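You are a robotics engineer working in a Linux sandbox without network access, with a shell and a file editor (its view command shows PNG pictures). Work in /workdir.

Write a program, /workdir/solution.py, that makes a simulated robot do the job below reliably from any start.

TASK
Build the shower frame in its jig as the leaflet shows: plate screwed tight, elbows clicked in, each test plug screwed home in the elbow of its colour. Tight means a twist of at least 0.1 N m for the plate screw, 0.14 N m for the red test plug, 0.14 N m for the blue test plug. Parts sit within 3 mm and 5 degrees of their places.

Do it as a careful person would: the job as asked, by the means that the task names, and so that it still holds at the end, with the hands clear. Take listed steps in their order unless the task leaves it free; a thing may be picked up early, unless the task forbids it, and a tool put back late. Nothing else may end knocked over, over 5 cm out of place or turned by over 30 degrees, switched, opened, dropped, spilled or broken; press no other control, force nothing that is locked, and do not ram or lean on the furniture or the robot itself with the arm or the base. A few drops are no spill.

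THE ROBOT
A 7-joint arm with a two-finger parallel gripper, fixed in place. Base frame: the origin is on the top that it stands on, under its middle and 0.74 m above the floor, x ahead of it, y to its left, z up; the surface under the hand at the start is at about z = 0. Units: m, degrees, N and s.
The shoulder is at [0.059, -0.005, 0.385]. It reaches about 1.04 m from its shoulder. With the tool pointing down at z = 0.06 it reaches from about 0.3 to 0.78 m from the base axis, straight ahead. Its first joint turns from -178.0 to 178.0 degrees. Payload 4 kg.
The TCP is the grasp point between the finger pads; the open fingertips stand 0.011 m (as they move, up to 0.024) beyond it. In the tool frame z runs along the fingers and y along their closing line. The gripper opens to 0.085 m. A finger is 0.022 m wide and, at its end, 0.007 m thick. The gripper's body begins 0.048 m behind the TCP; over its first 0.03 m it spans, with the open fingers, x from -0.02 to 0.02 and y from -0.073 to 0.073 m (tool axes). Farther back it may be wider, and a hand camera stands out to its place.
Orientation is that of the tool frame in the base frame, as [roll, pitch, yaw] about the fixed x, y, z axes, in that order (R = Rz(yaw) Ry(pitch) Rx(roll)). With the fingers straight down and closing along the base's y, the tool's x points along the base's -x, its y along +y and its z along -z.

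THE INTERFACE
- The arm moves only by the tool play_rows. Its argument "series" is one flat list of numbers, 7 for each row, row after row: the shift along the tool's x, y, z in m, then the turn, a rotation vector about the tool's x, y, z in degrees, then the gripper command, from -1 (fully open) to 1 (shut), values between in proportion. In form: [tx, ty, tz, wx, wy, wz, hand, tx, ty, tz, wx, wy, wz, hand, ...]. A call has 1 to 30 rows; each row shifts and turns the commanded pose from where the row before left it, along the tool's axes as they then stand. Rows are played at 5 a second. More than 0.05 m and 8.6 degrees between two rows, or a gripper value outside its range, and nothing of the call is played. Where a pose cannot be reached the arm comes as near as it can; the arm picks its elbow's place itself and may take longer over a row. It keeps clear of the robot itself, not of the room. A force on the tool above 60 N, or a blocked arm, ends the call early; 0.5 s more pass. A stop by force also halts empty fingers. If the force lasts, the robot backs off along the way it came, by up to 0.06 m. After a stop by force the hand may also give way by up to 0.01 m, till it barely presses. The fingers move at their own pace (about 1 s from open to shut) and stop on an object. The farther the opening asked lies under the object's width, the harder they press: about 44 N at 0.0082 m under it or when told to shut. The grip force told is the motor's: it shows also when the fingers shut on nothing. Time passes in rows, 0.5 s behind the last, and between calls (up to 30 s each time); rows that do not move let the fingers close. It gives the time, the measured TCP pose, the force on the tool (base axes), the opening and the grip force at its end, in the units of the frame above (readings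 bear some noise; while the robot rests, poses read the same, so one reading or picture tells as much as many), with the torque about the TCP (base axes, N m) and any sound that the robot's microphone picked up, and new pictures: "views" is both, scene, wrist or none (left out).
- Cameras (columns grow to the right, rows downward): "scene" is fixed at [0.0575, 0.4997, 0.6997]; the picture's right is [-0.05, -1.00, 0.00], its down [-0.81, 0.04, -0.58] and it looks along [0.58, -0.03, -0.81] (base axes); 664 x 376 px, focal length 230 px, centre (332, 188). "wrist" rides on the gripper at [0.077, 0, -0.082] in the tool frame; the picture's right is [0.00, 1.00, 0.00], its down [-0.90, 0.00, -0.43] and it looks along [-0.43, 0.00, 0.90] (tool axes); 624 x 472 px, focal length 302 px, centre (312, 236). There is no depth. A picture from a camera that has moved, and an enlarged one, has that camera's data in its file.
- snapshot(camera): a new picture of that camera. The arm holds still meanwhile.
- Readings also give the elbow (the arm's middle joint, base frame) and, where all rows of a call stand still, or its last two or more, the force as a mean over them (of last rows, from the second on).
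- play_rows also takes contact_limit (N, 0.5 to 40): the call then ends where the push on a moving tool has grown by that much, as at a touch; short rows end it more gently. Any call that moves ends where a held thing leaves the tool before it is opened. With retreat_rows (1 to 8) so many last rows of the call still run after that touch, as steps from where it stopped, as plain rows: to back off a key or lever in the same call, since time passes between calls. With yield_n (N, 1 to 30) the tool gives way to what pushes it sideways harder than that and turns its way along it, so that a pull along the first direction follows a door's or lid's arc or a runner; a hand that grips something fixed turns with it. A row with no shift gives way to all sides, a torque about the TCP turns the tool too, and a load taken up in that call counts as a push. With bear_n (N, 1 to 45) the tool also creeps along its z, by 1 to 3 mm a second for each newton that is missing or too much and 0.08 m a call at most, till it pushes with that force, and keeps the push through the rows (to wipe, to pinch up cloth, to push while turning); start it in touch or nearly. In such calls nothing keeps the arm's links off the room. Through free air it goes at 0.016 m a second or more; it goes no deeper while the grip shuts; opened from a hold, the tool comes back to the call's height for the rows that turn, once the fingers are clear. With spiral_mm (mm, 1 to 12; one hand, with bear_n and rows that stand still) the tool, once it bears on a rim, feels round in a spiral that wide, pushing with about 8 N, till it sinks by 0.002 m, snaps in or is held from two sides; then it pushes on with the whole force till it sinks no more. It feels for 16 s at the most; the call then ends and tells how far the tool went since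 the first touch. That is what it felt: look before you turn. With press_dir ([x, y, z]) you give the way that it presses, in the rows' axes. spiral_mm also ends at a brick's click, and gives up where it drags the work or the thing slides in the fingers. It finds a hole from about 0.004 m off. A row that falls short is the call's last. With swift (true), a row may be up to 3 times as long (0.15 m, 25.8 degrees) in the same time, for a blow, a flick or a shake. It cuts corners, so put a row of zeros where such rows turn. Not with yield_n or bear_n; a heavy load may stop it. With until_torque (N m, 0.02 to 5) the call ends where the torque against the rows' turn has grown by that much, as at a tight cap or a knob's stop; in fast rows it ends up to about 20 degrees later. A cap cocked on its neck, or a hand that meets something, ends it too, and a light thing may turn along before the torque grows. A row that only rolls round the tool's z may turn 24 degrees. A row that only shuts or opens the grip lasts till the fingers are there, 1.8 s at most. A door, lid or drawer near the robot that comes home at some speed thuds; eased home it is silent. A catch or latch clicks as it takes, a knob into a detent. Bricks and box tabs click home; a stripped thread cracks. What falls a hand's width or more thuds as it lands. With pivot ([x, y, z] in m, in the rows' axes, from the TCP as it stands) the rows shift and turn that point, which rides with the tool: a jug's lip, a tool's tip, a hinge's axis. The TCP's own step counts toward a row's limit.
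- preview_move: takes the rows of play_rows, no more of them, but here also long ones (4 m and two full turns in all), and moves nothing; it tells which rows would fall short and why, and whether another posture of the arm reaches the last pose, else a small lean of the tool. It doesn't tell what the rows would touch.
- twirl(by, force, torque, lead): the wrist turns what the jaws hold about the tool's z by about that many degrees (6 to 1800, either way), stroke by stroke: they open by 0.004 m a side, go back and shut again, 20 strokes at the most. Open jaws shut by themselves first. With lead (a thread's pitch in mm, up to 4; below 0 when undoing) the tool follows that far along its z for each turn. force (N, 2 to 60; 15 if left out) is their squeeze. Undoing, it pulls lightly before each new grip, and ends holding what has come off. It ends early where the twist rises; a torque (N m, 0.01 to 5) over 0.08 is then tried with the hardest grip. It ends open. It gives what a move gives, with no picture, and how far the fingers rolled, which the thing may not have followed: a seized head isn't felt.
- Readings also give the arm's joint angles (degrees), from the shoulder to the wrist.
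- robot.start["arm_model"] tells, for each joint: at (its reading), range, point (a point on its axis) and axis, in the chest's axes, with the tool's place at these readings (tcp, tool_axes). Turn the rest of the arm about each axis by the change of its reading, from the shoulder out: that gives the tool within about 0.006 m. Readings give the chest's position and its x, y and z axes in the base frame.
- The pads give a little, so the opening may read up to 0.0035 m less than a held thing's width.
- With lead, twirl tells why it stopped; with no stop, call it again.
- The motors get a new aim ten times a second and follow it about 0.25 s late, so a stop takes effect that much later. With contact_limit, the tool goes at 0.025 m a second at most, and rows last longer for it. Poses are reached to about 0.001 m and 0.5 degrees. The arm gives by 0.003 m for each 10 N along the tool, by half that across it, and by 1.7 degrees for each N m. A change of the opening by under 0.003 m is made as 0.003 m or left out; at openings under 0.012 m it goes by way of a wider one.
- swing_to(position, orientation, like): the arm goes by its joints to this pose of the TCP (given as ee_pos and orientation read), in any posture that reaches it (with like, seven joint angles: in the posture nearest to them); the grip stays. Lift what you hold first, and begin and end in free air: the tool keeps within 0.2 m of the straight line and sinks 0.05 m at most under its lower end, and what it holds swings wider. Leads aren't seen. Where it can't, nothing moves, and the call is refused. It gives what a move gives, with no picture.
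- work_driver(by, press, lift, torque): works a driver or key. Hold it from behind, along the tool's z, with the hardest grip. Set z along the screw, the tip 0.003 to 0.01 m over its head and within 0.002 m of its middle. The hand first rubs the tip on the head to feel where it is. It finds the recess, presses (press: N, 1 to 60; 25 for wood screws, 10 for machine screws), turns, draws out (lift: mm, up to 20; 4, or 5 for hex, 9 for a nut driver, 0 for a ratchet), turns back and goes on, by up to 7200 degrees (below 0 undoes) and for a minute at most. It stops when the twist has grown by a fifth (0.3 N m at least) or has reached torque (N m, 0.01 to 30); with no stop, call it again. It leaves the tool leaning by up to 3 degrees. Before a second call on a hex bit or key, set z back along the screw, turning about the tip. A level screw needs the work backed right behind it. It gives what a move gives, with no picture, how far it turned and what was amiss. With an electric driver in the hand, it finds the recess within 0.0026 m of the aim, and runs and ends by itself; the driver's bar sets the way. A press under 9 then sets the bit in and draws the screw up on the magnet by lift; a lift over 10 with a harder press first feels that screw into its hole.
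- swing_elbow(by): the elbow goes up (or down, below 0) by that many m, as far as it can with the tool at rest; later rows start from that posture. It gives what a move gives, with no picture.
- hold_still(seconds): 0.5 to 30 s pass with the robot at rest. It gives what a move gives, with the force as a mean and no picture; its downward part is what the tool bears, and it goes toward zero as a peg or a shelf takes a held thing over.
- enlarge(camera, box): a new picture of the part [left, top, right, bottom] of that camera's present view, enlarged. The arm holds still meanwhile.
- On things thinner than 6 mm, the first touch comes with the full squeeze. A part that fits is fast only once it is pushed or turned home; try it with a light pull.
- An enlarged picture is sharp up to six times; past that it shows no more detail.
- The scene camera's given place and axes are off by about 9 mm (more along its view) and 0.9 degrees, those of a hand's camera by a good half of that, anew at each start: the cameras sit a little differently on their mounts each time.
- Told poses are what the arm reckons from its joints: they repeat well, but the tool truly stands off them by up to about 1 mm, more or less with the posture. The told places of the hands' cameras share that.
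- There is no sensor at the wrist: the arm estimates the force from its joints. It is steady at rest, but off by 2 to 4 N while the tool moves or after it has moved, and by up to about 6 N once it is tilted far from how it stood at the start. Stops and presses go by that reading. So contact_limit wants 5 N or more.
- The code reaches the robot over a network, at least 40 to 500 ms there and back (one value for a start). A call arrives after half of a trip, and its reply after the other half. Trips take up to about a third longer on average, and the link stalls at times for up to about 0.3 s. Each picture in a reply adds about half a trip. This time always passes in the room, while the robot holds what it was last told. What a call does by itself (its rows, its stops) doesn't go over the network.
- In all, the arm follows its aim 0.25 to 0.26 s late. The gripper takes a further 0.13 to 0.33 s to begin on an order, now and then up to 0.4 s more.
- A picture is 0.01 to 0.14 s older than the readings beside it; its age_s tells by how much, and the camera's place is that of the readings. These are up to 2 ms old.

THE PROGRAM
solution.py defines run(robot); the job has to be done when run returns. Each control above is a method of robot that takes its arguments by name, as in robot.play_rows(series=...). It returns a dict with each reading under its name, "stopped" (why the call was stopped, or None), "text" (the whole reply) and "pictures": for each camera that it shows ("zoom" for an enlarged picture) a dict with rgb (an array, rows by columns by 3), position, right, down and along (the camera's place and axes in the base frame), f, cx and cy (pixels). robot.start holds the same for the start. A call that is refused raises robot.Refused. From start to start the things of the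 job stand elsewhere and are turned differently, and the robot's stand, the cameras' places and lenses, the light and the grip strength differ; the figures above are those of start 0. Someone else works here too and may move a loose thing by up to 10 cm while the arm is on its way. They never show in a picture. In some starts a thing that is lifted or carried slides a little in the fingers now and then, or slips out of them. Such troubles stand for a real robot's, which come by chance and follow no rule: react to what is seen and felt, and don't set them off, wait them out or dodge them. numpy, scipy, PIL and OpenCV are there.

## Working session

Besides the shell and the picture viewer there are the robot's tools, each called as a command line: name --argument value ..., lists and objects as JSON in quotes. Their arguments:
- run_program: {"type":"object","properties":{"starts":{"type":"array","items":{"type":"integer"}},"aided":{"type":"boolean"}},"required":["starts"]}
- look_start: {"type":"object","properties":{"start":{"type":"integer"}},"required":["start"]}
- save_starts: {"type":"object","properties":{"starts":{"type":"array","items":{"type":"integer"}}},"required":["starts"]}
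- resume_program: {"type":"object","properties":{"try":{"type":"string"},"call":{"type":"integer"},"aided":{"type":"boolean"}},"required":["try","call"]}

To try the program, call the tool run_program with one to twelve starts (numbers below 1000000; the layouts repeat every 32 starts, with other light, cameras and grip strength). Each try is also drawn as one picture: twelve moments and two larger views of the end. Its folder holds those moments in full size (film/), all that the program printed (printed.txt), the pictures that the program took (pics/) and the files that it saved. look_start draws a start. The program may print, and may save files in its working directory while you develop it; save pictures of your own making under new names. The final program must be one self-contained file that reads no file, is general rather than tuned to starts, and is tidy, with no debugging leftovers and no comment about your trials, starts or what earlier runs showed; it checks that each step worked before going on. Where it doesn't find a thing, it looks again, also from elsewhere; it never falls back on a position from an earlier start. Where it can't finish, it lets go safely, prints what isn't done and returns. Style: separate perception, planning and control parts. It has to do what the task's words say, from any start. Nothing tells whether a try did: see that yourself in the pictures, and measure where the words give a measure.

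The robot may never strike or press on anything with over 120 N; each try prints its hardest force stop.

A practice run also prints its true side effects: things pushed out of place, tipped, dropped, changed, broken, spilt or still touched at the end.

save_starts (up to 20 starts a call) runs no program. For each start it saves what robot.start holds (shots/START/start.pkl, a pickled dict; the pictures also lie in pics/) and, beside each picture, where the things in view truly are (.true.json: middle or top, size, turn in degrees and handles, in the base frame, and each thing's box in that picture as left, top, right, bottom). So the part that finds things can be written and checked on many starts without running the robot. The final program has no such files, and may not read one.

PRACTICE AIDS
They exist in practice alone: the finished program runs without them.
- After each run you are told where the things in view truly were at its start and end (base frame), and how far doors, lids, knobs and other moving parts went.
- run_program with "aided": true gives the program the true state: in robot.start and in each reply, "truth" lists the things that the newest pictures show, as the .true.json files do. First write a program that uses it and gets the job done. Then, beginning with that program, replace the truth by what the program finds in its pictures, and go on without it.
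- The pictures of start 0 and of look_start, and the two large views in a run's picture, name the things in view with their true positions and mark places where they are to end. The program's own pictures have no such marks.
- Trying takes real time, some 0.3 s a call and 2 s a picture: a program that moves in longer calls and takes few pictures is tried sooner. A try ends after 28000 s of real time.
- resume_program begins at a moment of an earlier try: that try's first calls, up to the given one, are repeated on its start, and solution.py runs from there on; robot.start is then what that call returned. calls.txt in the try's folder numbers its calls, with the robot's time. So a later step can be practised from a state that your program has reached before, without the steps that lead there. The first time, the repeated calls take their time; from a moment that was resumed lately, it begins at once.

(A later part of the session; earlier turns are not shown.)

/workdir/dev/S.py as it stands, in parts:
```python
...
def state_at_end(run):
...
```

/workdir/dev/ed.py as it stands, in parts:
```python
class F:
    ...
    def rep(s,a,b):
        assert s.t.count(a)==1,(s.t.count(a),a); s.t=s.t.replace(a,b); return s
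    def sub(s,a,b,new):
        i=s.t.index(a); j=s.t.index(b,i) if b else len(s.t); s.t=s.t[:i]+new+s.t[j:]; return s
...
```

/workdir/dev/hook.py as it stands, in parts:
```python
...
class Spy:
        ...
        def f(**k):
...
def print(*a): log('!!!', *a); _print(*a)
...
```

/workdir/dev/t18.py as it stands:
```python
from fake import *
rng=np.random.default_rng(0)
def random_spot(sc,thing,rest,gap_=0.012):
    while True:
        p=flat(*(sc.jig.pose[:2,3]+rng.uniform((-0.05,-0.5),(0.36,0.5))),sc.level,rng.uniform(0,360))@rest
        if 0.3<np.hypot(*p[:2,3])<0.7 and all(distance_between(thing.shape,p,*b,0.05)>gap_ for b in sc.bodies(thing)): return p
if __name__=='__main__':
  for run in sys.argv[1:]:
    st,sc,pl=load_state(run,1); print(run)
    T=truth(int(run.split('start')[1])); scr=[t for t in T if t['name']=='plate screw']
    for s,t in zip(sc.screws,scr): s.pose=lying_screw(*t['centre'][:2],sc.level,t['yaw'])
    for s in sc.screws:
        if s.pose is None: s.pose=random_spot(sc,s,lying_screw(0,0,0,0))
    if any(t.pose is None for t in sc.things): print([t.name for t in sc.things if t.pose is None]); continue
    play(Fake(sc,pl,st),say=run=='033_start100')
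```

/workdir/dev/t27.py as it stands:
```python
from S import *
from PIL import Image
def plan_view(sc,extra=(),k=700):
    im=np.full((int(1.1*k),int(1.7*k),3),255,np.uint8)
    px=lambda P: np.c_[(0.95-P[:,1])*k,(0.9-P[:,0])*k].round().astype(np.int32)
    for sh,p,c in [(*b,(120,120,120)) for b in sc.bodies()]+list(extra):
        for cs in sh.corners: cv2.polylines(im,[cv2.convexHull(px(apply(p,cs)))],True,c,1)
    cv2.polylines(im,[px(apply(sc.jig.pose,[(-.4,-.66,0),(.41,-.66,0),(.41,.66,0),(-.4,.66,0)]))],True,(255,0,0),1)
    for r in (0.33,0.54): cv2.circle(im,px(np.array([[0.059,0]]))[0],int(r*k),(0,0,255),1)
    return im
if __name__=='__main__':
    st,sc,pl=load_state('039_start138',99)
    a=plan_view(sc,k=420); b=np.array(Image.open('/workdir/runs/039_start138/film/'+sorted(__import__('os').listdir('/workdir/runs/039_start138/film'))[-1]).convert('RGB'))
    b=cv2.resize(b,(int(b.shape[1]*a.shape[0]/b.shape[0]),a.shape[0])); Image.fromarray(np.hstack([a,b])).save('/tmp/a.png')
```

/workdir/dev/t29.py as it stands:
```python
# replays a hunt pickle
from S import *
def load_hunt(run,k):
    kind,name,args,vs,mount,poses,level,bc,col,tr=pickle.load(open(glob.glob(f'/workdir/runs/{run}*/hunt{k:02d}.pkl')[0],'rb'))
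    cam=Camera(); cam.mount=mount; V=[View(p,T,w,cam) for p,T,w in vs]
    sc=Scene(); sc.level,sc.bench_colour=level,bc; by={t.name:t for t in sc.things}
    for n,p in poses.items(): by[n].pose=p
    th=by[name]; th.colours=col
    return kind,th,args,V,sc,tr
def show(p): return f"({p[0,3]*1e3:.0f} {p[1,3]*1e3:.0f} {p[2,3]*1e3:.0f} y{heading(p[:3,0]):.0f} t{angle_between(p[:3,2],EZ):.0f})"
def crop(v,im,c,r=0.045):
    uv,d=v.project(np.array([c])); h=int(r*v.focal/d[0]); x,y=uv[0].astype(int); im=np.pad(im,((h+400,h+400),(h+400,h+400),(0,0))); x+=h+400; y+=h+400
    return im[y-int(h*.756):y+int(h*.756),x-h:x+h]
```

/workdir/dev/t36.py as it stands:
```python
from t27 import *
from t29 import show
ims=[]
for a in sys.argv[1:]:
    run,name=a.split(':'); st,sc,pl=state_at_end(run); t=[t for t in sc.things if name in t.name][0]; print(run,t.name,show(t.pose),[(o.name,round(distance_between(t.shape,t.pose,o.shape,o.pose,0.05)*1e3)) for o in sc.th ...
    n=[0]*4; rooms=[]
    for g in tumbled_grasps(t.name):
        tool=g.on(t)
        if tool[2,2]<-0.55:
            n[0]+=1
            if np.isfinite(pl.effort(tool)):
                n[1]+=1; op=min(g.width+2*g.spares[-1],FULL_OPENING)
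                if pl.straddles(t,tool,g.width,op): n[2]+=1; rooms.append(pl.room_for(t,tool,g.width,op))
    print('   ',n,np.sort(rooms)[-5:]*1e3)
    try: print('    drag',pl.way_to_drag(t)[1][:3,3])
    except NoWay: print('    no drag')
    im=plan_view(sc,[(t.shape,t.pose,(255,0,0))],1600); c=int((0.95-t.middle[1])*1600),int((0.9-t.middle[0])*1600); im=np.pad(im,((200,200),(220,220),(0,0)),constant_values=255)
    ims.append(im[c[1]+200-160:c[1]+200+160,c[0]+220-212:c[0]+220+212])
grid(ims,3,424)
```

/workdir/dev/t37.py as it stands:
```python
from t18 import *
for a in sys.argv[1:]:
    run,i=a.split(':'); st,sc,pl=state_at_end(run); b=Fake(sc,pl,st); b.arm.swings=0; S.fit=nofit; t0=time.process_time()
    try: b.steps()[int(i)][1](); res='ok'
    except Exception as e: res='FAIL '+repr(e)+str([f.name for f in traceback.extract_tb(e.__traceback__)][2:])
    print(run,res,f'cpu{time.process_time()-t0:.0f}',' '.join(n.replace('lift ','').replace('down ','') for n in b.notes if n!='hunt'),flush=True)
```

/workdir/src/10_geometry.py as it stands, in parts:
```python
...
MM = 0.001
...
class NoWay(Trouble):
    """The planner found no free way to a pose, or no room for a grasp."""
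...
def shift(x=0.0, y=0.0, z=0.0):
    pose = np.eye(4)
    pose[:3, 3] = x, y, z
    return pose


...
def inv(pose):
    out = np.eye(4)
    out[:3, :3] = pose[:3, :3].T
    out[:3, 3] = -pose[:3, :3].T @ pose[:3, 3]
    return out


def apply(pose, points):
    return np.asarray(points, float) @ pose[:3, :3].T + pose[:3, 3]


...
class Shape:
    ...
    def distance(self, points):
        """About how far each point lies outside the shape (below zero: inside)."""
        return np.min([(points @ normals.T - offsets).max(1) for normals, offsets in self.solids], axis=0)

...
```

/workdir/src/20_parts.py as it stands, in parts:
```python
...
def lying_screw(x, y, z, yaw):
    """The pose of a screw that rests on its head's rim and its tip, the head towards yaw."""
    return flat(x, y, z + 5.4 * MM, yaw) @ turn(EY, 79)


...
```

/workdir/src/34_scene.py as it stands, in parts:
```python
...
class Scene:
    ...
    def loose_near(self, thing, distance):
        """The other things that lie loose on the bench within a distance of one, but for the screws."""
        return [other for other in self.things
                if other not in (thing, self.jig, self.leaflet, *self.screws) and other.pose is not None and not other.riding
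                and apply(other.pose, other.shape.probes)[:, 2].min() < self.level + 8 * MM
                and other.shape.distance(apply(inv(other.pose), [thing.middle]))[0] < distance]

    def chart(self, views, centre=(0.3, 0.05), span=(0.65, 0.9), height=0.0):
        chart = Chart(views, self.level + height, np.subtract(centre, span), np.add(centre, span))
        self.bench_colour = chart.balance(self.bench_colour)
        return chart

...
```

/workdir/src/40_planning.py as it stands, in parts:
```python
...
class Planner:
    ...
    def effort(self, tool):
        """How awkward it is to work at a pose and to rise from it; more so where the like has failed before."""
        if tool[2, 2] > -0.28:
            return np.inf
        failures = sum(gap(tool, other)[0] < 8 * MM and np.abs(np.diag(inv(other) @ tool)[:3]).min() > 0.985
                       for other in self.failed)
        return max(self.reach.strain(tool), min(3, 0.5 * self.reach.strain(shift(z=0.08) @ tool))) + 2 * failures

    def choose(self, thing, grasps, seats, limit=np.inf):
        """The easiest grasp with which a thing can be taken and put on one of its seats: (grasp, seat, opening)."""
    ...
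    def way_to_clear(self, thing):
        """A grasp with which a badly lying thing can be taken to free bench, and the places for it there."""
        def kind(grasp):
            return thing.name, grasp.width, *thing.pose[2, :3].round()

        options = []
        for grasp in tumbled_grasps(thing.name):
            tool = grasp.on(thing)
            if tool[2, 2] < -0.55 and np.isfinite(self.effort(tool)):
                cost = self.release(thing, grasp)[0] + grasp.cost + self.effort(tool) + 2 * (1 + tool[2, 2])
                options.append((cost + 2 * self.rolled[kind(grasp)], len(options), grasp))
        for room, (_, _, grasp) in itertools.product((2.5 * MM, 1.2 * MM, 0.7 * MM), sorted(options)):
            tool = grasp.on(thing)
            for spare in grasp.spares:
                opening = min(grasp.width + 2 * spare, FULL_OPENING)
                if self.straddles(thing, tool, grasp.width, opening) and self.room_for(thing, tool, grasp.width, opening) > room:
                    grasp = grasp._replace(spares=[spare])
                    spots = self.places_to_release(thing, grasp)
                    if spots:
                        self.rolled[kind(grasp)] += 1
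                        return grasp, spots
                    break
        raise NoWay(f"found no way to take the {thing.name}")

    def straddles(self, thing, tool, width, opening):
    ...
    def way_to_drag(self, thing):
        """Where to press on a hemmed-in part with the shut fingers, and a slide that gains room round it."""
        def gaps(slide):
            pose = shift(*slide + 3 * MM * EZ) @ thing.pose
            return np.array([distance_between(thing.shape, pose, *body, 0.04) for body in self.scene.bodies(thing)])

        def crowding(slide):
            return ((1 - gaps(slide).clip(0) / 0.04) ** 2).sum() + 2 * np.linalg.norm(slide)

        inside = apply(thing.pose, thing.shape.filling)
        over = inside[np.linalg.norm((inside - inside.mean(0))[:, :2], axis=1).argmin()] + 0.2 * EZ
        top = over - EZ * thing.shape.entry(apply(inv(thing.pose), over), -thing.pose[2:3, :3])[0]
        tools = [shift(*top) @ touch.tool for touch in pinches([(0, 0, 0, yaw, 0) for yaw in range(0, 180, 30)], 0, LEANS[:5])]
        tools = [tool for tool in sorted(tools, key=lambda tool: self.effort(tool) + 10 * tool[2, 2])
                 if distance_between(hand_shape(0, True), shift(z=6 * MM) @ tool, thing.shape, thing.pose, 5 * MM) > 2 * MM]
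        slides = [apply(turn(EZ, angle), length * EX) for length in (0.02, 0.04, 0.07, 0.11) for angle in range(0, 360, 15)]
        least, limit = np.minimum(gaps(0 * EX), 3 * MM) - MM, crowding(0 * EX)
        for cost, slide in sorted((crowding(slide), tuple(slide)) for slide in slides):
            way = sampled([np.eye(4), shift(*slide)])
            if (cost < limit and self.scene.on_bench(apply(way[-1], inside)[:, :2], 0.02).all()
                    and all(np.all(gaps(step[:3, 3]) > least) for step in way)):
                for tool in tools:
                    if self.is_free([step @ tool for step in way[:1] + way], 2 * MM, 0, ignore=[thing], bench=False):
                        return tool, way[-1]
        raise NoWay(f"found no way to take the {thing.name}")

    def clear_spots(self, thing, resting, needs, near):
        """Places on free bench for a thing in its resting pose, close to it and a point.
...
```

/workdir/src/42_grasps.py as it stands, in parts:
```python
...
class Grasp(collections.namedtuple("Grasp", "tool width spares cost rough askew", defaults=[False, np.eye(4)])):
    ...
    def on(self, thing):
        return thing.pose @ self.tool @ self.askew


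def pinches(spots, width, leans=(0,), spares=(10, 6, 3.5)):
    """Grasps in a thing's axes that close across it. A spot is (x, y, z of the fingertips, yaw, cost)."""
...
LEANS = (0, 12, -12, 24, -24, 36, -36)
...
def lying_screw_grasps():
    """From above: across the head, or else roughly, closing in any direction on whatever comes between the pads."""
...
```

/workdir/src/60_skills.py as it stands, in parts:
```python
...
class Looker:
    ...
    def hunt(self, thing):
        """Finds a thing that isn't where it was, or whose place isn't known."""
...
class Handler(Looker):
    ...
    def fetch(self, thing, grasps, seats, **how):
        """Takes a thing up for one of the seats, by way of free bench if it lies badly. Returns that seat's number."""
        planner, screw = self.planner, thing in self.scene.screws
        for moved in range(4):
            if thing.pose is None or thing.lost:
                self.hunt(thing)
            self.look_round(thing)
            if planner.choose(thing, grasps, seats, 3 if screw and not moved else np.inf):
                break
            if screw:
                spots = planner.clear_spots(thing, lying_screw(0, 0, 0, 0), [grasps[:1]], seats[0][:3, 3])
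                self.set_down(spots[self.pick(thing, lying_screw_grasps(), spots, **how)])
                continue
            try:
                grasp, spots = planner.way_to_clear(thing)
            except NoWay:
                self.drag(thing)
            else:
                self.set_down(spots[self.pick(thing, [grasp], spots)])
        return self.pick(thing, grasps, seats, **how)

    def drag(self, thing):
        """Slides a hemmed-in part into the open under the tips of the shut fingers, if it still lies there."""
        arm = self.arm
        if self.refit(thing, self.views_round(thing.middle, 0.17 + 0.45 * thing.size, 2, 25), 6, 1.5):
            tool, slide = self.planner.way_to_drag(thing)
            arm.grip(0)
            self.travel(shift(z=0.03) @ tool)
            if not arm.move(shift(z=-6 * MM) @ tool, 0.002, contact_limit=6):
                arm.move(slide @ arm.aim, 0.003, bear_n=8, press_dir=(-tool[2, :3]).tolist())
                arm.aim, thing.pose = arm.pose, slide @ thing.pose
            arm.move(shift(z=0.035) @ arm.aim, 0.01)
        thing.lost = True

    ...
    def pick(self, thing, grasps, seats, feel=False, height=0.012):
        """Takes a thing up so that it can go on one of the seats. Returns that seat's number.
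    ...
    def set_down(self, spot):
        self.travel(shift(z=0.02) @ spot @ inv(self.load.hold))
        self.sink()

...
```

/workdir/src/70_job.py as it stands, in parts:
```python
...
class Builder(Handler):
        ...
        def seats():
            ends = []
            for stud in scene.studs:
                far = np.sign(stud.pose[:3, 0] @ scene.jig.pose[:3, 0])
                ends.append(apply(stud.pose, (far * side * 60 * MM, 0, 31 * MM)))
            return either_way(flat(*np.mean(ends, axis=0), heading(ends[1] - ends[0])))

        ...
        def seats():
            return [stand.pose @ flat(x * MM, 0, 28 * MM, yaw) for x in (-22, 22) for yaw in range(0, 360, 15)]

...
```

run_program --starts '[167,168,169,170,171,172,173,174,175,176]' --aided true

```text
start 167: the program ran to its end; ended at 2215 s after 1075 calls; force stops 0; side effects: none; picture: runs/049_start167/film.png
truly, at the start (base frame, m): housed stud middle [0.323, 0.635, 0.032], turned 166.0 degrees; housed stud middle [0.269, -0.065, 0.032], turned 2.0 degrees; drilled noggin middle [0.418, 0.497, 0.016], turned 0.0 degrees; clip noggin middle [0.257, 0.393, 0.029], turned -178.0 degrees; mixer plate middle [0.488, 0.269, 0.01], turned -89.0 degrees; plate screw middle [0.506, -0.235, 0.004], turned -133.0 degrees; red elbow tail middle [0.21, -0.199, 0.02], turned -89.0 degrees; red test plug middle [0.486, -0.137, 0.019], turned -127.0 degrees; plate screw middle [0.417, -0.04, 0.004], turned -42.0 degrees; blue elbow tail middle [0.275, -0.126, 0.02], turned -90.0 degrees; blue test plug middle [0.489, -0.073, 0.019], turned 99.0 degrees; leaflet middle [0.634, 0.165, 0.133], turned -90.0 degrees
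truly, at the end (base frame, m): housed stud middle [0.296, 0.301, 0.047], turned -180.0 degrees; housed stud middle [0.296, 0.031, 0.047], turned 0.0 degrees; drilled noggin middle [0.356, 0.166, 0.062], turned 90.0 degrees; clip noggin middle [0.236, 0.166, 0.075], turned -90.0 degrees; mixer plate middle [0.357, 0.166, 0.087], turned -90.0 degrees; plate screw middle [0.356, 0.141, 0.075], turned 115.0 degrees; red elbow tail middle [0.276, 0.241, 0.101], turned -90.0 degrees; red test plug middle [0.356, 0.241, 0.13], turned 180.0 degrees; plate screw middle [0.356, 0.191, 0.075], turned -169.0 degrees; blue elbow tail middle [0.275, 0.091, 0.101], turned -90.0 degrees; blue test plug middle [0.356, 0.091, 0.129], turned 120.0 degrees; leaflet middle [0.634, 0.165, 0.133], turned -90.0 degrees
right stud in the jig: the second stud has left the fingers
first plate screw in its insert: found no way to take the first plate screw
first plate screw in its insert: the first plate screw has left the fingers
BUILT

start 168: the program ran to its end; ended at 1749 s after 942 calls; force stops 0; side effects: none; picture: runs/049_start168/film.png
truly, at the start (base frame, m): housed stud middle [0.251, 0.676, 0.032], turned 154.0 degrees; housed stud middle [0.356, -0.07, 0.032], turned -8.0 degrees; drilled noggin middle [0.348, 0.516, 0.016], turned -3.0 degrees; clip noggin middle [0.321, 0.407, 0.029], turned -5.0 degrees; mixer plate middle [0.487, 0.21, 0.01], turned -85.0 degrees; plate screw middle [0.453, 0.03, 0.004], turned -8.0 degrees; red elbow tail middle [0.167, -0.221, 0.02], turned -89.0 degrees; red test plug middle [0.463, -0.18, 0.019], turned 136.0 degrees; plate screw middle [0.543, -0.098, 0.004], turned -116.0 degrees; blue elbow tail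 middle [0.237, -0.154, 0.02], turned -89.0 degrees; blue test plug middle [0.396, -0.153, 0.019], turned 71.0 degrees
truly, at the end (base frame, m): housed stud middle [0.295, 0.301, 0.047], turned 0.0 degrees; housed stud middle [0.295, 0.031, 0.047], turned 0.0 degrees; drilled noggin middle [0.355, 0.166, 0.062], turned 90.0 degrees; clip noggin middle [0.235, 0.166, 0.075], turned -90.0 degrees; mixer plate middle [0.355, 0.167, 0.088], turned -90.0 degrees; plate screw middle [0.355, 0.141, 0.075], turned 60.0 degrees; red elbow tail middle [0.274, 0.242, 0.101], turned -90.0 degrees; red test plug middle [0.355, 0.242, 0.129], turned 150.0 degrees; plate screw middle [0.355, 0.191, 0.075], turned 64.0 degrees; blue elbow tail middle [0.273, 0.091, 0.101], turned -90.0 degrees; blue test plug middle [0.354, 0.092, 0.129], turned 120.0 degrees; leaflet middle [0.634, 0.165, 0.133], turned -90.0 degrees
BUILT

start 169: the program ran to its end; ended at 1731 s after 917 calls; force stops 0; side effects: none; picture: runs/049_start169/film.png
truly, at the start (base frame, m): housed stud middle [0.309, 0.768, 0.032], turned 14.0 degrees; housed stud middle [0.31, 0.039, 0.032], turned -7.0 degrees; drilled noggin middle [0.262, 0.58, 0.016], turned 2.0 degrees; clip noggin middle [0.23, 0.488, 0.029], turned -5.0 degrees; mixer plate middle [0.461, 0.352, 0.01], turned -84.0 degrees; plate screw middle [0.452, 0.082, 0.004], turned -44.0 degrees; red elbow tail middle [0.428, -0.194, 0.02], turned -1.0 degrees; red test plug middle [0.535, -0.154, 0.019], turned -150.0 degrees; plate screw middle [0.46, -0.051, 0.004], turned -43.0 degrees; blue elbow tail middle [0.286, -0.078, 0.02], turned -116.0 degrees; blue test plug middle [0.551, -0.04, 0.019],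 turned -99.0 degrees; leaflet middle [0.621, 0.277, 0.133], turned -88.0 degrees
truly, at the end (base frame, m): housed stud middle [0.296, 0.401, 0.047], turned 0.0 degrees; housed stud middle [0.295, 0.131, 0.047], turned 0.0 degrees; drilled noggin middle [0.356, 0.266, 0.062], turned 90.0 degrees; clip noggin middle [0.236, 0.266, 0.075], turned 90.0 degrees; mixer plate middle [0.355, 0.267, 0.088], turned -91.0 degrees; plate screw middle [0.355, 0.241, 0.075], turned 86.0 degrees; red elbow tail middle [0.276, 0.341, 0.101], turned -90.0 degrees; red test plug middle [0.357, 0.342, 0.129], turned 180.0 degrees; plate screw middle [0.356, 0.291, 0.075], turned 54.0 degrees; blue elbow tail middle [0.272, 0.191, 0.101], turned -90.0 degrees; blue test plug middle [0.353, 0.192, 0.129], turned -179.0 degrees; leaflet middle [0.621, 0.277, 0.133], turned -88.0 degrees
BUILT

start 170: the program ran to its end; ended at 1877 s after 897 calls; force stops 0; side effects: none; picture: runs/049_start170/film.png
truly, at the start (base frame, m): housed stud middle [0.092, 0.612, 0.032], turned 11.0 degrees; housed stud middle [0.26, -0.081, 0.032], turned 2.0 degrees; drilled noggin middle [0.389, 0.489, 0.016], turned 4.0 degrees; clip noggin middle [0.258, 0.401, 0.029], turned 179.0 degrees; mixer plate middle [0.454, 0.236, 0.01], turned -87.0 degrees; red elbow tail middle [0.203, -0.216, 0.02], turned -97.0 degrees; red test plug middle [0.585, -0.189, 0.019], turned -97.0 degrees; plate screw middle [0.489, -0.038, 0.004], turned 68.0 degrees; blue elbow tail middle [0.27, -0.145, 0.02], turned -88.0 degrees; blue test plug middle [0.52, -0.277, 0.019], turned 61.0 degrees
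truly, at the end (base frame, m): housed stud middle [0.296, 0.301, 0.047], turned 0.0 degrees; housed stud middle [0.295, 0.031, 0.047], turned 0.0 degrees; drilled noggin middle [0.355, 0.166, 0.062], turned 90.0 degrees; clip noggin middle [0.235, 0.165, 0.075], turned 90.0 degrees; mixer plate middle [0.355, 0.166, 0.088], turned -90.0 degrees; plate screw middle [0.355, 0.141, 0.075], turned -95.0 degrees; red elbow tail middle [0.275, 0.24, 0.101], turned -89.0 degrees; red test plug middle [0.356, 0.241, 0.129], turned -30.0 degrees; plate screw middle [0.355, 0.191, 0.075], turned -62.0 degrees; blue elbow tail middle [0.274, 0.09, 0.101], turned -89.0 degrees; blue test plug middle [0.355, 0.091, 0.129], turned 120.0 degrees; leaflet middle [0.616, 0.195, 0.133], turned -91.0 degrees
clip noggin on the studs: the clip noggin has left the fingers
BUILT

start 171: the program ran to its end; ended at 1825 s after 995 calls; force stops 0; side effects: none; picture: runs/049_start171/film.png
truly, at the start (base frame, m): housed stud middle [0.374, 0.642, 0.032], turned -135.0 degrees; housed stud middle [0.304, -0.069, 0.032], turned -9.0 degrees; drilled noggin middle [0.354, 0.503, 0.016], turned 1.0 degrees; clip noggin middle [0.337, 0.42, 0.029], turned -1.0 degrees; mixer plate middle [0.49, 0.264, 0.01], turned -93.0 degrees; plate screw middle [0.481, -0.112, 0.004], turned -51.0 degrees; red elbow tail middle [0.248, -0.214, 0.02], turned -82.0 degrees; red test plug middle [0.465, -0.047, 0.019], turned 5.0 degrees; plate screw middle [0.572, -0.089, 0.004], turned 92.0 degrees; blue elbow tail middle [0.269, -0.145, 0.02], turned -90.0 degrees; blue test plug middle [0.509, -0.166, 0.019], turned 93.0 degrees; leaflet middle [0.637, 0.224, 0.133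], turned -90.0 degrees
truly, at the end (base frame, m): housed stud middle [0.296, 0.301, 0.047], turned -180.0 degrees; housed stud middle [0.296, 0.031, 0.047], turned 0.0 degrees; drilled noggin middle [0.356, 0.166, 0.062], turned 90.0 degrees; clip noggin middle [0.236, 0.165, 0.075], turned 90.0 degrees; mixer plate middle [0.357, 0.165, 0.088], turned -90.0 degrees; plate screw middle [0.356, 0.191, 0.075], turned 27.0 degrees; red elbow tail middle [0.277, 0.24, 0.101], turned -90.0 degrees; red test plug middle [0.358, 0.24, 0.129], turned -31.0 degrees; plate screw middle [0.356, 0.141, 0.075], turned -4.0 degrees; blue elbow tail middle [0.276, 0.091, 0.101], turned -90.0 degrees; blue test plug middle [0.357, 0.09, 0.129], turned 126.0 degrees; leaflet middle [0.637, 0.224, 0.133], turned -90.0 degrees
first plate screw in its insert: found no way to take the first plate screw
BUILT

start 172: the program ran to its end; ended at 912 s after 400 calls; force stops 0; side effects: none; picture: runs/049_start172/film.png
truly, at the start (base frame, m): housed stud middle [0.275, 0.544, 0.032], turned 6.0 degrees; housed stud middle [0.311, -0.178, 0.032], turned 8.0 degrees; drilled noggin middle [0.342, 0.411, 0.016], turned -3.0 degrees; clip noggin middle [0.331, 0.31, 0.029], turned 0.0 degrees; mixer plate middle [0.48, 0.156, 0.01], turned -96.0 degrees; red elbow tail middle [0.258, -0.303, 0.02], turned -88.0 degrees; red test plug middle [0.439, -0.414, 0.019], turned 108.0 degrees; plate screw middle [0.518, -0.181, 0.004], turned 176.0 degrees; blue elbow tail middle [0.269, -0.245, 0.02], turned -90.0 degrees; blue test plug middle [0.477, -0.267, 0.019], turned 73.0 degrees; leaflet middle [0.634, 0.065, 0.133], turned -90.0 degrees
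truly, at the end (base frame, m): housed stud middle [0.296, 0.2, 0.047], turned 0.0 degrees; housed stud middle [0.295, -0.07, 0.047], turned 0.0 degrees; drilled noggin middle [0.355, 0.065, 0.062], turned 90.0 degrees; clip noggin middle [0.236, 0.065, 0.075], turned 90.0 degrees; mixer plate middle [0.356, 0.065, 0.088], turned -90.0 degrees; plate screw middle [0.355, 0.09, 0.081], turned -93.0 degrees; red elbow tail middle [0.258, -0.303, 0.02], turned -88.0 degrees; red test plug middle [0.439, -0.414, 0.019], turned 108.0 degrees; plate screw middle [0.475, -0.254, 0.004], turned -79.0 degrees; blue elbow tail middle [0.269, -0.245, 0.02], turned -90.0 degrees; blue test plug middle [0.477, -0.268, 0.019], turned 73.0 degrees; leaflet middle [0.634, 0.065, 0.133], turned -90.0 degrees
clip noggin on the studs: the clip noggin has left the fingers
second plate screw in its insert: the second plate screw has left the fingers
second plate screw in its insert: found no way to take the second plate screw
second plate screw in its insert: found no way to take the second plate screw
second plate screw in its insert: found no way to take the second plate screw
second plate screw in its insert: found no way to take the second plate screw
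second plate screw in its insert: found no way to take the second plate screw
second plate screw in its insert: found no way to take the second plate screw
<run_path>.Trouble: GAVE UP second plate screw in its insert

start 173: the program ran to its end; ended at 2249 s after 934 calls; force stops 0; side effects: none; picture: runs/049_start173/film.png
truly, at the start (base frame, m): housed stud middle [0.293, 0.672, 0.032], turned -37.0 degrees; housed stud middle [0.312, -0.037, 0.032], turned 179.0 degrees; drilled noggin middle [0.253, 0.525, 0.016], turned -6.0 degrees; clip noggin middle [0.267, 0.392, 0.029], turned 0.0 degrees; mixer plate middle [0.484, 0.211, 0.01], turned -84.0 degrees; red elbow tail middle [0.238, -0.224, 0.02], turned -96.0 degrees; red test plug middle [0.529, -0.097, 0.019], turned 113.0 degrees; blue elbow tail middle [0.203, -0.132, 0.02], turned -108.0 degrees; blue test plug middle [0.37, -0.162, 0.019], turned 170.0 degrees
truly, at the end (base frame, m): housed stud middle [0.296, 0.301, 0.047], turned -180.0 degrees; housed stud middle [0.295, 0.031, 0.047], turned -180.0 degrees; drilled noggin middle [0.355, 0.166, 0.062], turned 90.0 degrees; clip noggin middle [0.235, 0.165, 0.075], turned 90.0 degrees; mixer plate middle [0.354, 0.166, 0.088], turned -91.0 degrees; plate screw middle [0.355, 0.141, 0.075], turned 51.0 degrees; red elbow tail middle [0.274, 0.24, 0.101], turned -89.0 degrees; red test plug middle [0.355, 0.241, 0.129], turned 149.0 degrees; plate screw middle [0.356, 0.191, 0.075], turned 21.0 degrees; blue elbow tail middle [0.273, 0.09, 0.101], turned -89.0 degrees; blue test plug middle [0.354, 0.091, 0.129], turned 180.0 degrees; leaflet middle [0.634, 0.165, 0.133], turned -90.0 degrees
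left stud in the jig: the first stud has left the fingers
BUILT

start 174: the program ran to its end; ended at 1652 s after 901 calls; force stops 0; side effects: none; picture: runs/049_start174/film.png
truly, at the start (base frame, m): housed stud middle [0.333, 0.618, 0.032], turned 164.0 degrees; housed stud middle [0.264, -0.073, 0.032], turned 7.0 degrees; drilled noggin middle [0.373, 0.488, 0.016], turned 3.0 degrees; clip noggin middle [0.34, 0.396, 0.029], turned -172.0 degrees; mixer plate middle [0.474, 0.231, 0.01], turned -89.0 degrees; plate screw middle [0.419, -0.069, 0.004], turned 105.0 degrees; red elbow tail middle [0.249, -0.212, 0.02], turned -96.0 degrees; red test plug middle [0.414, -0.164, 0.019], turned -36.0 degrees; plate screw middle [0.476, 0.097, 0.004], turned -117.0 degrees; blue elbow tail middle [0.268, -0.142, 0.02], turned -90.0 degrees; blue test plug middle [0.5, -0.185, 0.019], turned 30.0 degrees; leaflet middle [0.625, 0.103, 0.133], turned -90.0 degrees
truly, at the end (base frame, m): housed stud middle [0.295, 0.301, 0.047], turned -180.0 degrees; housed stud middle [0.295, 0.031, 0.047], turned 0.0 degrees; drilled noggin middle [0.355, 0.166, 0.062], turned 90.0 degrees; clip noggin middle [0.235, 0.165, 0.075], turned -90.0 degrees; mixer plate middle [0.355, 0.167, 0.087], turned -90.0 degrees; plate screw middle [0.355, 0.141, 0.075], turned 92.0 degrees; red elbow tail middle [0.274, 0.241, 0.101], turned -89.0 degrees; red test plug middle [0.355, 0.242, 0.129], turned 0.0 degrees; plate screw middle [0.355, 0.191, 0.075], turned 89.0 degrees; blue elbow tail middle [0.274, 0.091, 0.101], turned -89.0 degrees; blue test plug middle [0.355, 0.092, 0.129], turned 0.0 degrees; leaflet middle [0.625, 0.103, 0.133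], turned -90.0 degrees
mixer plate on the drilled noggin: the mixer plate has left the fingers
BUILT

start 175: the program ran to its end; ended at 1573 s after 876 calls; force stops 0; side effects: none; picture: runs/049_start175/film.png
truly, at the start (base frame, m): housed stud middle [0.213, 0.549, 0.032], turned -112.0 degrees; housed stud middle [0.232, -0.177, 0.032], turned 0.0 degrees; drilled noggin middle [0.303, 0.389, 0.016], turned 0.0 degrees; clip noggin middle [0.315, 0.298, 0.029], turned -4.0 degrees; mixer plate middle [0.475, 0.113, 0.01], turned -93.0 degrees; plate screw middle [0.37, -0.326, 0.004], turned 81.0 degrees; red elbow tail middle [0.236, -0.323, 0.02], turned -84.0 degrees; red test plug middle [0.447, -0.16, 0.019], turned -159.0 degrees; blue elbow tail middle [0.258, -0.248, 0.02], turned -85.0 degrees; blue test plug middle [0.496, -0.236, 0.019], turned -150.0 degrees; leaflet middle [0.624, 0.077, 0.133], turned -92.0 degrees
truly, at the end (base frame, m): housed stud middle [0.296, 0.201, 0.047], turned 180.0 degrees; housed stud middle [0.295, -0.069, 0.047], turned 0.0 degrees; drilled noggin middle [0.356, 0.066, 0.062], turned 90.0 degrees; clip noggin middle [0.236, 0.066, 0.075], turned -90.0 degrees; mixer plate middle [0.356, 0.065, 0.088], turned -90.0 degrees; plate screw middle [0.356, 0.091, 0.075], turned -90.0 degrees; red elbow tail middle [0.276, 0.141, 0.101], turned -90.0 degrees; red test plug middle [0.356, 0.14, 0.129], turned 179.0 degrees; plate screw middle [0.355, 0.041, 0.075], turned -93.0 degrees; blue elbow tail middle [0.274, -0.009, 0.101], turned -91.0 degrees; blue test plug middle [0.355, -0.01, 0.129], turned 179.0 degrees; leaflet middle [0.624, 0.077, 0.133], turned -92.0 degrees
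BUILT

start 176: the program ran to its end; ended at 1695 s after 904 calls; force stops 0; side effects: none; picture: runs/049_start176/film.png
truly, at the start (base frame, m): housed stud middle [0.283, 0.704, 0.032], turned -172.0 degrees; housed stud middle [0.266, -0.036, 0.032], turned 4.0 degrees; drilled noggin middle [0.377, 0.557, 0.016], turned -173.0 degrees; clip noggin middle [0.261, 0.448, 0.029], turned -174.0 degrees; mixer plate middle [0.475, 0.284, 0.01], turned -95.0 degrees; plate screw middle [0.463, 0.151, 0.004], turned 17.0 degrees; red elbow tail middle [0.326, -0.164, 0.02], turned 92.0 degrees; red test plug middle [0.44, -0.091, 0.019], turned 158.0 degrees; plate screw middle [0.455, -0.18, 0.004], turned 150.0 degrees; blue elbow tail middle [0.241, -0.104, 0.02], turned -92.0 degrees; blue test plug middle [0.45, -0.231, 0.019], turned -166.0 degrees; leaflet middle [0.626, 0.173, 0.133], turned -90.0 degrees
truly, at the end (base frame, m): housed stud middle [0.296, 0.351, 0.047], turned -180.0 degrees; housed stud middle [0.295, 0.081, 0.047], turned 0.0 degrees; drilled noggin middle [0.355, 0.216, 0.062], turned -90.0 degrees; clip noggin middle [0.235, 0.215, 0.075], turned -90.0 degrees; mixer plate middle [0.356, 0.215, 0.088], turned -91.0 degrees; plate screw middle [0.356, 0.241, 0.075], turned 61.0 degrees; red elbow tail middle [0.275, 0.29, 0.101], turned -90.0 degrees; red test plug middle [0.356, 0.29, 0.129], turned 152.0 degrees; plate screw middle [0.355, 0.191, 0.075], turned 92.0 degrees; blue elbow tail middle [0.274, 0.14, 0.101], turned -90.0 degrees; blue test plug middle [0.355, 0.14, 0.129], turned 180.0 degrees; leaflet middle [0.626, 0.173, 0.133], turned -90.0 degrees
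BUILT
```

```bash
cd /workdir/dev; cat > _e.py <<'E'
from ed import F
with F('src/40_planning.py') as f:
    f.rep('''        """A grasp with which a badly lying thing can be taken to free bench, and the places for it there."""
''','''        """Grasps with which a badly lying part can be taken to free bench and the places for it there, or None."""
''')
    f.rep('''                        return grasp, spots
                    break
        raise NoWay(f"found no way to take the {thing.name}")
''','''                        return [grasp], spots
                    break
        return None

    def way_to_turn(self, screw, need, near):
        """Grasps with which a screw can be laid near a point so that another grasp takes it, and the places, or None."""
        way = lying_screw_grasps(), self.clear_spots(screw, lying_screw(0, 0, 0, 0), [[need]], near)
        return way if self.choose(screw, *way) else None
''')
    f.rep('''        tools = [shift(*top) @ touch.tool for touch in pinches([(0, 0, 0, yaw, 0) for yaw in range(0, 180, 30)], 0, LEANS[:5])]
        tools = [tool for tool in sorted(tools, key=lambda tool: self.effort(tool) + 10 * tool[2, 2])
''','''        tools = [shift(*top) @ touch.tool @ shift(y=aside * MM) for aside in (0, 4, -4)
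                 for touch in pinches([(0, 0, 0, yaw, 0) for yaw in range(0, 180, 30)], 0, LEANS[:5])]
        tools = [tool for tool in sorted(tools, key=lambda tool: round(self.effort(tool) + 10 * tool[2, 2], 1))
''')
with F('src/60_skills.py') as f:
    f.sub('''            if screw:
                spots = planner''','''    def drag(''','''            way = planner.way_to_turn(thing, grasps[0], seats[0][:3, 3]) if screw else planner.way_to_clear(thing)
            if way:
                self.relocate(thing, *way, **how)
            else:
                self.make_room(thing)
        return self.pick(thing, grasps, seats, **how)

    def relocate(self, thing, grasps, spots, **how):
        self.set_down(spots[self.pick(thing, grasps, spots, **how)])

    def make_room(self, thing):
        """Takes away a loose part that hems a thing in, or else drags the thing into the open."""
        scene = self.scene
        for other in scene.loose_near(thing, 0.05):
            way = other not in (scene.stand, scene.driver) and not other.lost and self.planner.way_to_clear(other)
            if way:
                self.relocate(other, *way)
                return self.hunt(other)
        self.drag(thing)

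''')
with F('src/34_scene.py') as f:
    f.sub('''        """The other things that lie loose''','''    def chart(''','''        """The other things that lie loose on the bench within a distance of one, the nearest first; no screws."""
        def away(other):
            return other.shape.distance(apply(inv(other.pose), [thing.middle]))[0]

        return sorted((other for other in self.things
                       if other not in (thing, self.jig, self.leaflet, *self.screws) and other.pose is not None
                       and not other.riding and away(other) < distance
                       and apply(other.pose, other.shape.probes)[:, 2].min() < self.level + 8 * MM), key=away)

''')
E
python _e.py; python t37.py 049_start172:7 046_start165:3; cd ..; dev/R 049; for r in 167 171; do grep -B12 'found no way to take' runs/049_start$r/log.txt | grep -v '^  #' | cut -c1-160; done
```

```text
049_start172 FAIL NoWay('found no way to take the second plate screw')['stand_screw', 'fetch', 'make_room', 'drag', 'way_to_drag'] cpu23 
046_start165 ok cpu26 drag[-10.  39.] c0.0 e0.0
049_start167 26 64 32 31 29 28 161 151 50 53 15 69 55 39 40 27 91 25 81  cpu 120 sounds: snap snap pop snap 
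049_start168 25 31 32 72 31 28 84 118 58 54 3 51 49 40 39 24 81 24 89  cpu 120 sounds: snap snap 
049_start169 25 31 32 54 31 28 60 99 50 53 15 63 57 40 40 37 80 25 86  cpu 83 sounds: snap snap 
049_start170 25 31 32 32 55 28 82 85 56 53 15 51 49 41 41 25 81 25 81  cpu 94 sounds: snap snap 
049_start171 25 31 32 31 31 28 121 144 56 54 16 51 55 41 40 46 79 25 81  cpu 116 sounds: snap snap 
049_start172 25 42 34 30 73 27 61  cpu 34 sounds: thud 
049_start173 25 31 95 30 31 28 79 80 56 53 15 51 55 40 41 25 80 25 86  cpu 113 sounds: snap snap 
049_start174 25 31 32 30 33 53 77 85 56 53 3 57 55 40 39 25 89 25 85  cpu 89 sounds: snap snap pop snap 
049_start175 25 32 32 30 30 27 78 81 56 53 15 51 49 40 41 24 90 24 88  cpu 82 sounds: snap snap 
049_start176 25 31 31 30 30 28 84 84 56 53 15 57 55 39 40 43 81 25 89  cpu 99 sounds: snap snap 
 fit63 refit first plate screw s0.20 n292 (527.9 -230.3 7.0 y-168.18 t79.1) d[-0.93  0.89 -5.54][-7.83 -0.01  1.5 ]
 hunt first plate screw (522.2 -229.8 7.1 y-176.15 t79.1)
  truth mixer plate [0.357, 0.167, 0.088] -90.0 t0; plate screw [0.526, -0.228, 0.004] 21.0 t79; plate screw [0.417, -0.04, 0.004] -42.0 t79;
 found (411.3 -41.0 5.0 y-166.51 t79.0) middle [417.14 -39.61   3.81]
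!!! first plate screw in its insert: found no way to take the first plate screw
 fit56 refit first plate screw s0.21 n294 (573.4 -277.8 5.8 y166.00 t79.0) d[-1.49  2.59 -5.98][15.16  0.02 -2.93]
 hunt first plate screw (567.2 -275.4 5.5 y-178.56 t79.0)
  truth mixer plate [0.357, 0.165, 0.088] -90.0 t0; plate screw [0.481, -0.112, 0.004] -51.0 t79; plate screw [0.57, -0.276, 0.004] -7.0 t79;
 found (476.4 -112.6 6.5 y-175.15 t79.0) middle [ 482.45 -112.07    5.32]
!!! first plate screw in its insert: found no way to take the first plate screw
```

```bash
cd /workdir/dev; python t36.py '049_start172:blue test' 2>&1 | tail -4; cat > t38.py <<'E'
from t18 import *
from t29 import show
st,sc,pl=state_at_end('049_start172'); t=sc.screws[1]; print(show(t.pose),[(o.name,show(o.pose),o.lost) for o in sc.loose_near(t,0.1)])
for o in sc.loose_near(t,0.05): t0=time.process_time(); w=pl.way_to_clear(o); print(o.name,w and (show(w[0][0].on(o)),[show(s) for s in w[1]]),time.process_time()-t0)
E
python t38.py; awk '/=== 7/{on=1} on' ../runs/049_start172/log.txt | grep -v '^  #' | cut -c1-200 | head -30
```

```text
049_start172 blue test plug (477 -267 -0 y73 t0) []
    [622, 520, 226, 0] [25. 25. 25. 25. 25.]
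    no drag
(500 -31 6 y-180 t79) [('screw stand', '(481 -60 -1 y90 t0)', False)]
screw stand ('(481 -60 43 y-90 t180)', ['(483 -183 -0 y157 t0)', '(415 -187 -0 y152 t0)', '(570 -273 -0 y-118 t0)', '(571 -273 -0 y-148 t0)', '(572 -274 -0 y-178 t0)', '(572 -275 -0 y122 t0)']) 1.9923795290000004
=== 7 second plate screw in its insert (call 292, cpu 34)
 hunt second plate screw False
  truth mixer plate [0.356, 0.065, 0.088] -90.0 t0; plate screw [0.518, -0.181, 0.004] 176.0 t79;
 found (524.2 -181.2 6.0 y-3.23 t79.0) middle [ 518.17 -180.84    4.86]
 fit77 refit screw stand s0.90 n227 (480.4 -60.0 -0.4 y90.02 t0.0) d[-0.79  0.16  0.26][0.   0.   0.04]
 round screw stand s0.83 n260
 round red elbow s0.67 n442
 round blue elbow s0.67 n442
 round red test plug s0.61 n244
 round blue test plug s0.67 n286
 fit83 refit second plate screw s0.53 n297 (523.6 -180.9 5.1 y-2.78 t79.0) d[ 0.79  0.19 -0.74][-0.45  0.    0.09]
 fit84 refit second plate screw s0.55 n288 (524.0 -181.2 5.5 y-2.90 t79.0) d[-0.32 -0.19  0.47][ 0.12  0.   -0.02]
 fit85 weigh second plate screw s0.80 n185 d[-0.09 -0.53 -0.21][ 0.58 -0.88  0.02]
 round screw stand s0.78 n221
 round blue test plug s0.64 n254
 fit88 refit second plate screw s0.56 n293 (637.4 -274.4 5.1 y-144.72 t78.8) d[ 0.54 -0.05  0.41][ 1.  -0.  -0.2]
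 fit89 refit second plate screw s0.66 n305 (637.5 -274.2 5.0 y-144.49 t78.8) d[ 0.04 -0.06 -0.27][-0.22  0.    0.04]
 fit90 weigh second plate screw s0.53 n202 d[ 0.34 -0.53  0.1 ][ 0.4  -0.13 -0.06]
!!! second plate screw in its insert: the second plate screw has left the fingers
 hunt second plate screw (597.3 -169.5 -0.3 y-125.24 t70.0)
  truth mixer plate [0.356, 0.065, 0.088] -90.0 t0; plate screw [0.475, -0.254, 0.004] -79.0 t79;
 found (499.6 -30.7 6.0 y-179.82 t79.0) middle [505.6  -30.73   4.86]
 fit91 refit screw stand s0.80 n240 (480.4 -60.4 -0.4 y89.94 t0.0) d[-0.48 -0.04 -0.01][ 0.    0.   -0.08]
 round screw stand s0.73 n253
!!! second plate screw in its insert: found no way to take the second plate screw
 fit93 refit screw stand s0.80 n240 (480.5 -60.5 -0.6 y89.90 t0.0) d[-0.02 -0.12 -0.18][ 0.    0.   -0.04]
 round screw stand s0.70 n252
!!! second plate screw in its insert: found no way to take the second plate screw
 fit95 refit screw stand s0.81 n240 (480.5 -60.6 -0.5 y89.94 t0.0) d[-0.13  0.    0.08][0.   0.   0.04]
 round screw stand s0.70 n253
```

```bash
cd /workdir; grep -B14 'found (499.6' runs/049_start172/log.txt | cut -c1-150 | head -16; ls runs/049_start172/pics | grep png | tail -32 | tr '\n' ' '; grep -h 'refit .* plate screw' runs/049*/log.txt | grep ' t7[89]\| t8[01]' | grep -o ' s0\.[0-9]*' | sort | uniq -c | awk '{printf "%s:%s ",$2,$1}'; sed -n '/def specks/,/^$/p' src/32_finding.py; sed -n '/def specks/,$p' src/32_finding.py | head -50
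```

```text
  #348 swing_to 0 {'like': [-16, 43, 0, 71, 0, 66, 89]} t765.0 [609.4, -162.3, 255.3] [179.9, 0.1, 72.7] F[-0.6, -0.9, -0.4] T[0.08, -0.17, -0.08] w85
  #349 play_rows 6  t767.0 [609.5, -161.7, 177.9] [179.8, 0.1, 72.7] F[-0.5, -1.1, -0.4] T[0.11, -0.15, -0.06] w85.1 g0 q[-17, 48, 0, 76, 1, 55, 89] e
  #351 play_rows 4  t769.5 [609.6, -162.0, 246.2] [179.8, 0.1, 72.7] F[-0.8, -0.9, -1.0] T[0.07, -0.23, -0.23] w85.1 g0 q[-17, 43, -1, 72, 1, 64, 89] 
  #352 swing_to 0 {'like': [-18, 43, 0, 72, 0, 65, 1]} t776.4 [606.6, -173.8, 245.5] [-179.8, 0.0, -17.1] F[-0.6, -0.2, 1.1] T[-0.04, -0.23, 0.0] w85.
  #353 play_rows 6  t778.5 [605.8, -173.7, 177.5] [-179.8, 0.0, -17.0] F[-0.6, -0.7, 0.1] T[0.15, -0.23, 0.05] w85.1 g0 q[-18, 48, 1, 76, -1, 56, 1] e
  #355 play_rows 3  t780.7 [606.3, -173.5, 212.1] [-179.8, 0.0, -17.0] F[0.1, -0.8, 0.2] T[0.02, -0.08, -0.04] w85.1 g0 q[-18, 46, 1, 74, -1, 60, 1] e
  #356 swing_to 0 {'like': [-16, 30, 0, 112, 1, 18, 88]} t786.3 [550.8, -143.7, 212.0] [160.0, -0.2, 73.0] F[-1.3, -1.0, 0.5] T[0.17, -0.25, -0.01] w8
  #357 play_rows 6  t788.3 [550.5, -143.5, 168.5] [160.1, -0.2, 73.0] F[-1.6, -1.1, 0.4] T[0.08, -0.25, 0.01] w85.1 g0 q[-17, 35, -1, 114, 4, 11, 86] 
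  #359 swing_to 0 {'like': [-34, 49, 0, 91, 0, 40, 93]} t791.5 [487.5, -292.8, 112.0] [-180.0, -0.1, 58.0] F[0.2, -1.3, 0.0] T[0.2, -0.08, 0.0] w85.1 
  #360 play_rows 5  t793.4 [487.6, -292.7, 83.9] [-180.0, 0.0, 58.1] F[0.5, -2.7, 0.4] T[0.39, -0.05, 0.0] w85.1 g0 q[-36, 52, -2, 92, 2, 37, 91] ez0.
  #362 play_rows 3  t796.0 [487.4, -292.9, 96.1] [179.9, 0.0, 58.1] F[-0.1, -0.4, -0.2] T[-0.01, -0.06, -0.17] w85.1 g0 q[-36, 50, -2, 92, 2, 38, 91] 
  #363 swing_to 0 {'like': [-7, 44, 0, 109, 0, 27, 63]} t798.6 [492.6, -55.2, 96.1] [179.8, 0.3, 55.6] F[0.5, -1.5, -0.6] T[0.27, -0.02, 0.0] w85.1 g0
  #364 play_rows 5  t800.5 [492.9, -55.6, 84.2] [179.9, 0.2, 55.6] F[0.9, -1.2, 0.6] T[0.2, 0.03, -0.03] w85.1 g0 q[-8, 46, -1, 109, 2, 25, 62] ez0.68
  truth mixer plate [0.356, 0.065, 0.088] -90.0 t0; plate screw [0.475, -0.254, 0.004] -79.0 t79;
 found (499.6 -30.7 6.0 y-179.82 t79.0) middle [505.6  -30.73   4.86]
315_zoom.png 318_zoom.png 325_zoom.png 330_zoom.png 335_zoom.png 340_zoom.png 343_wrist.png 345_wrist.png 349_zoom.png 352_zoom.png 359_zoom.png 370_wrist.png 376_zoom.png 379_zoom.png 386_zoom.png 397_wrist.png 401_wrist.png 405_wrist.png 408_zoom.png 412_zoom.png 414_wrist.png 418_wrist.png 421_wrist.png 424_wrist.png 427_wrist.png 430_wrist.png 434_wrist.png 437_wrist.png 440_wrist.png 443_wrist.png 446_wrist.png 450_wrist.png s0.20:1 s0.21:1 s0.40:1 s0.45:1 s0.47:1 s0.50:7 s0.51:2 s0.52:1 s0.53:5 s0.54:5 s0.55:4 s0.56:6 s0.57:8 s0.58:2 s0.59:7 s0.60:1 s0.61:5 s0.62:3 s0.63:7 s0.64:1 s0.65:3 s0.66:2 s0.67:3 s0.68:3 s0.69:1 s0.70:3     def specks(self, others, allowed, count):
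        """Places where something small stands out from the bench in all views that see them."""
        total, weight = 0, 0
        for view in self.views:
            free = view.open_pixels(others) > 0
            light = np.log(view.rgb.astype(np.float32).mean(2) + 8)
            smooth = cv2.GaussianBlur(light * free, (0, 0), 7) / cv2.GaussianBlur(free + 1e-6, (0, 0), 7)
            filled = np.where(free, light, smooth)
            ground = cv2.medianBlur((filled * 45).clip(0, 255).astype(np.uint8), 19) / 45
            detail = cv2.GaussianBlur(filled, (0, 0), 0.7) - cv2.GaussianBlur(filled, (0, 0), 2)
            contrast = np.abs(detail).clip(max=0.12) + 0.5 * (ground - cv2.GaussianBlur(filled, (0, 0), 1)).clip(0, 0.3)
            seen = self.drawn(view, free.astype(np.float32), 4 * MM)
            total = total + self.drawn(view, contrast.astype(np.float32), 4 * MM) * seen
            weight = weight + seen
        mean = total / (weight + 0.5)
        energy = ndimage.gaussian_filter(mean, 1.3)
        strokes = [cv2.line(np.zeros((15, 15), np.uint8), (7 - x, 7 - y), (7 + x, 7 + y), 1)
                   for x, y in [(7, k) for k in range(-7, 7, 2)] + [(k, 7) for k in range(-5, 9, 2)]]
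        energy -= np.max([cv2.morphologyEx(energy, cv2.MORPH_OPEN, stroke) for stroke in strokes], axis=0)
        peaks = energy == ndimage.maximum_filter(energy, 7)
        peaks[peaks] = allowed(self.cells[peaks])
        return [np.r_[spot, self.level] for spot in self.cells[peaks][np.argsort(-energy[peaks])[:count]]]
    def specks(self, others, allowed, count):
        """Places where something small stands out from the bench in all views that see them."""
        total, weight = 0, 0
        for view in self.views:
            free = view.open_pixels(others) > 0
            light = np.log(view.rgb.astype(np.float32).mean(2) + 8)
            smooth = cv2.GaussianBlur(light * free, (0, 0), 7) / cv2.GaussianBlur(free + 1e-6, (0, 0), 7)
            filled = np.where(free, light, smooth)
            ground = cv2.medianBlur((filled * 45).clip(0, 255).astype(np.uint8), 19) / 45
            detail = cv2.GaussianBlur(filled, (0, 0), 0.7) - cv2.GaussianBlur(filled, (0, 0), 2)
            contrast = np.abs(detail).clip(max=0.12) + 0.5 * (ground - cv2.GaussianBlur(filled, (0, 0), 1)).clip(0, 0.3)
            seen = self.drawn(view, free.astype(np.float32), 4 * MM)
            total = total + self.drawn(view, contrast.astype(np.float32), 4 * MM) * seen
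            weight = weight + seen
        mean = total / (weight + 0.5)
        energy = ndimage.gaussian_filter(mean, 1.3)
        strokes = [cv2.line(np.zeros((15, 15), np.uint8), (7 - x, 7 - y), (7 + x, 7 + y), 1)
                   for x, y in [(7, k) for k in range(-7, 7, 2)] + [(k, 7) for k in range(-5, 9, 2)]]
        energy -= np.max([cv2.morphologyEx(energy, cv2.MORPH_OPEN, stroke) for stroke in strokes], axis=0)
        peaks = energy == ndimage.maximum_filter(energy, 7)
        peaks[peaks] = allowed(self.cells[peaks])
        return [np.r_[spot, self.level] for spot in self.cells[peaks][np.argsort(-energy[peaks])[:count]]]
```

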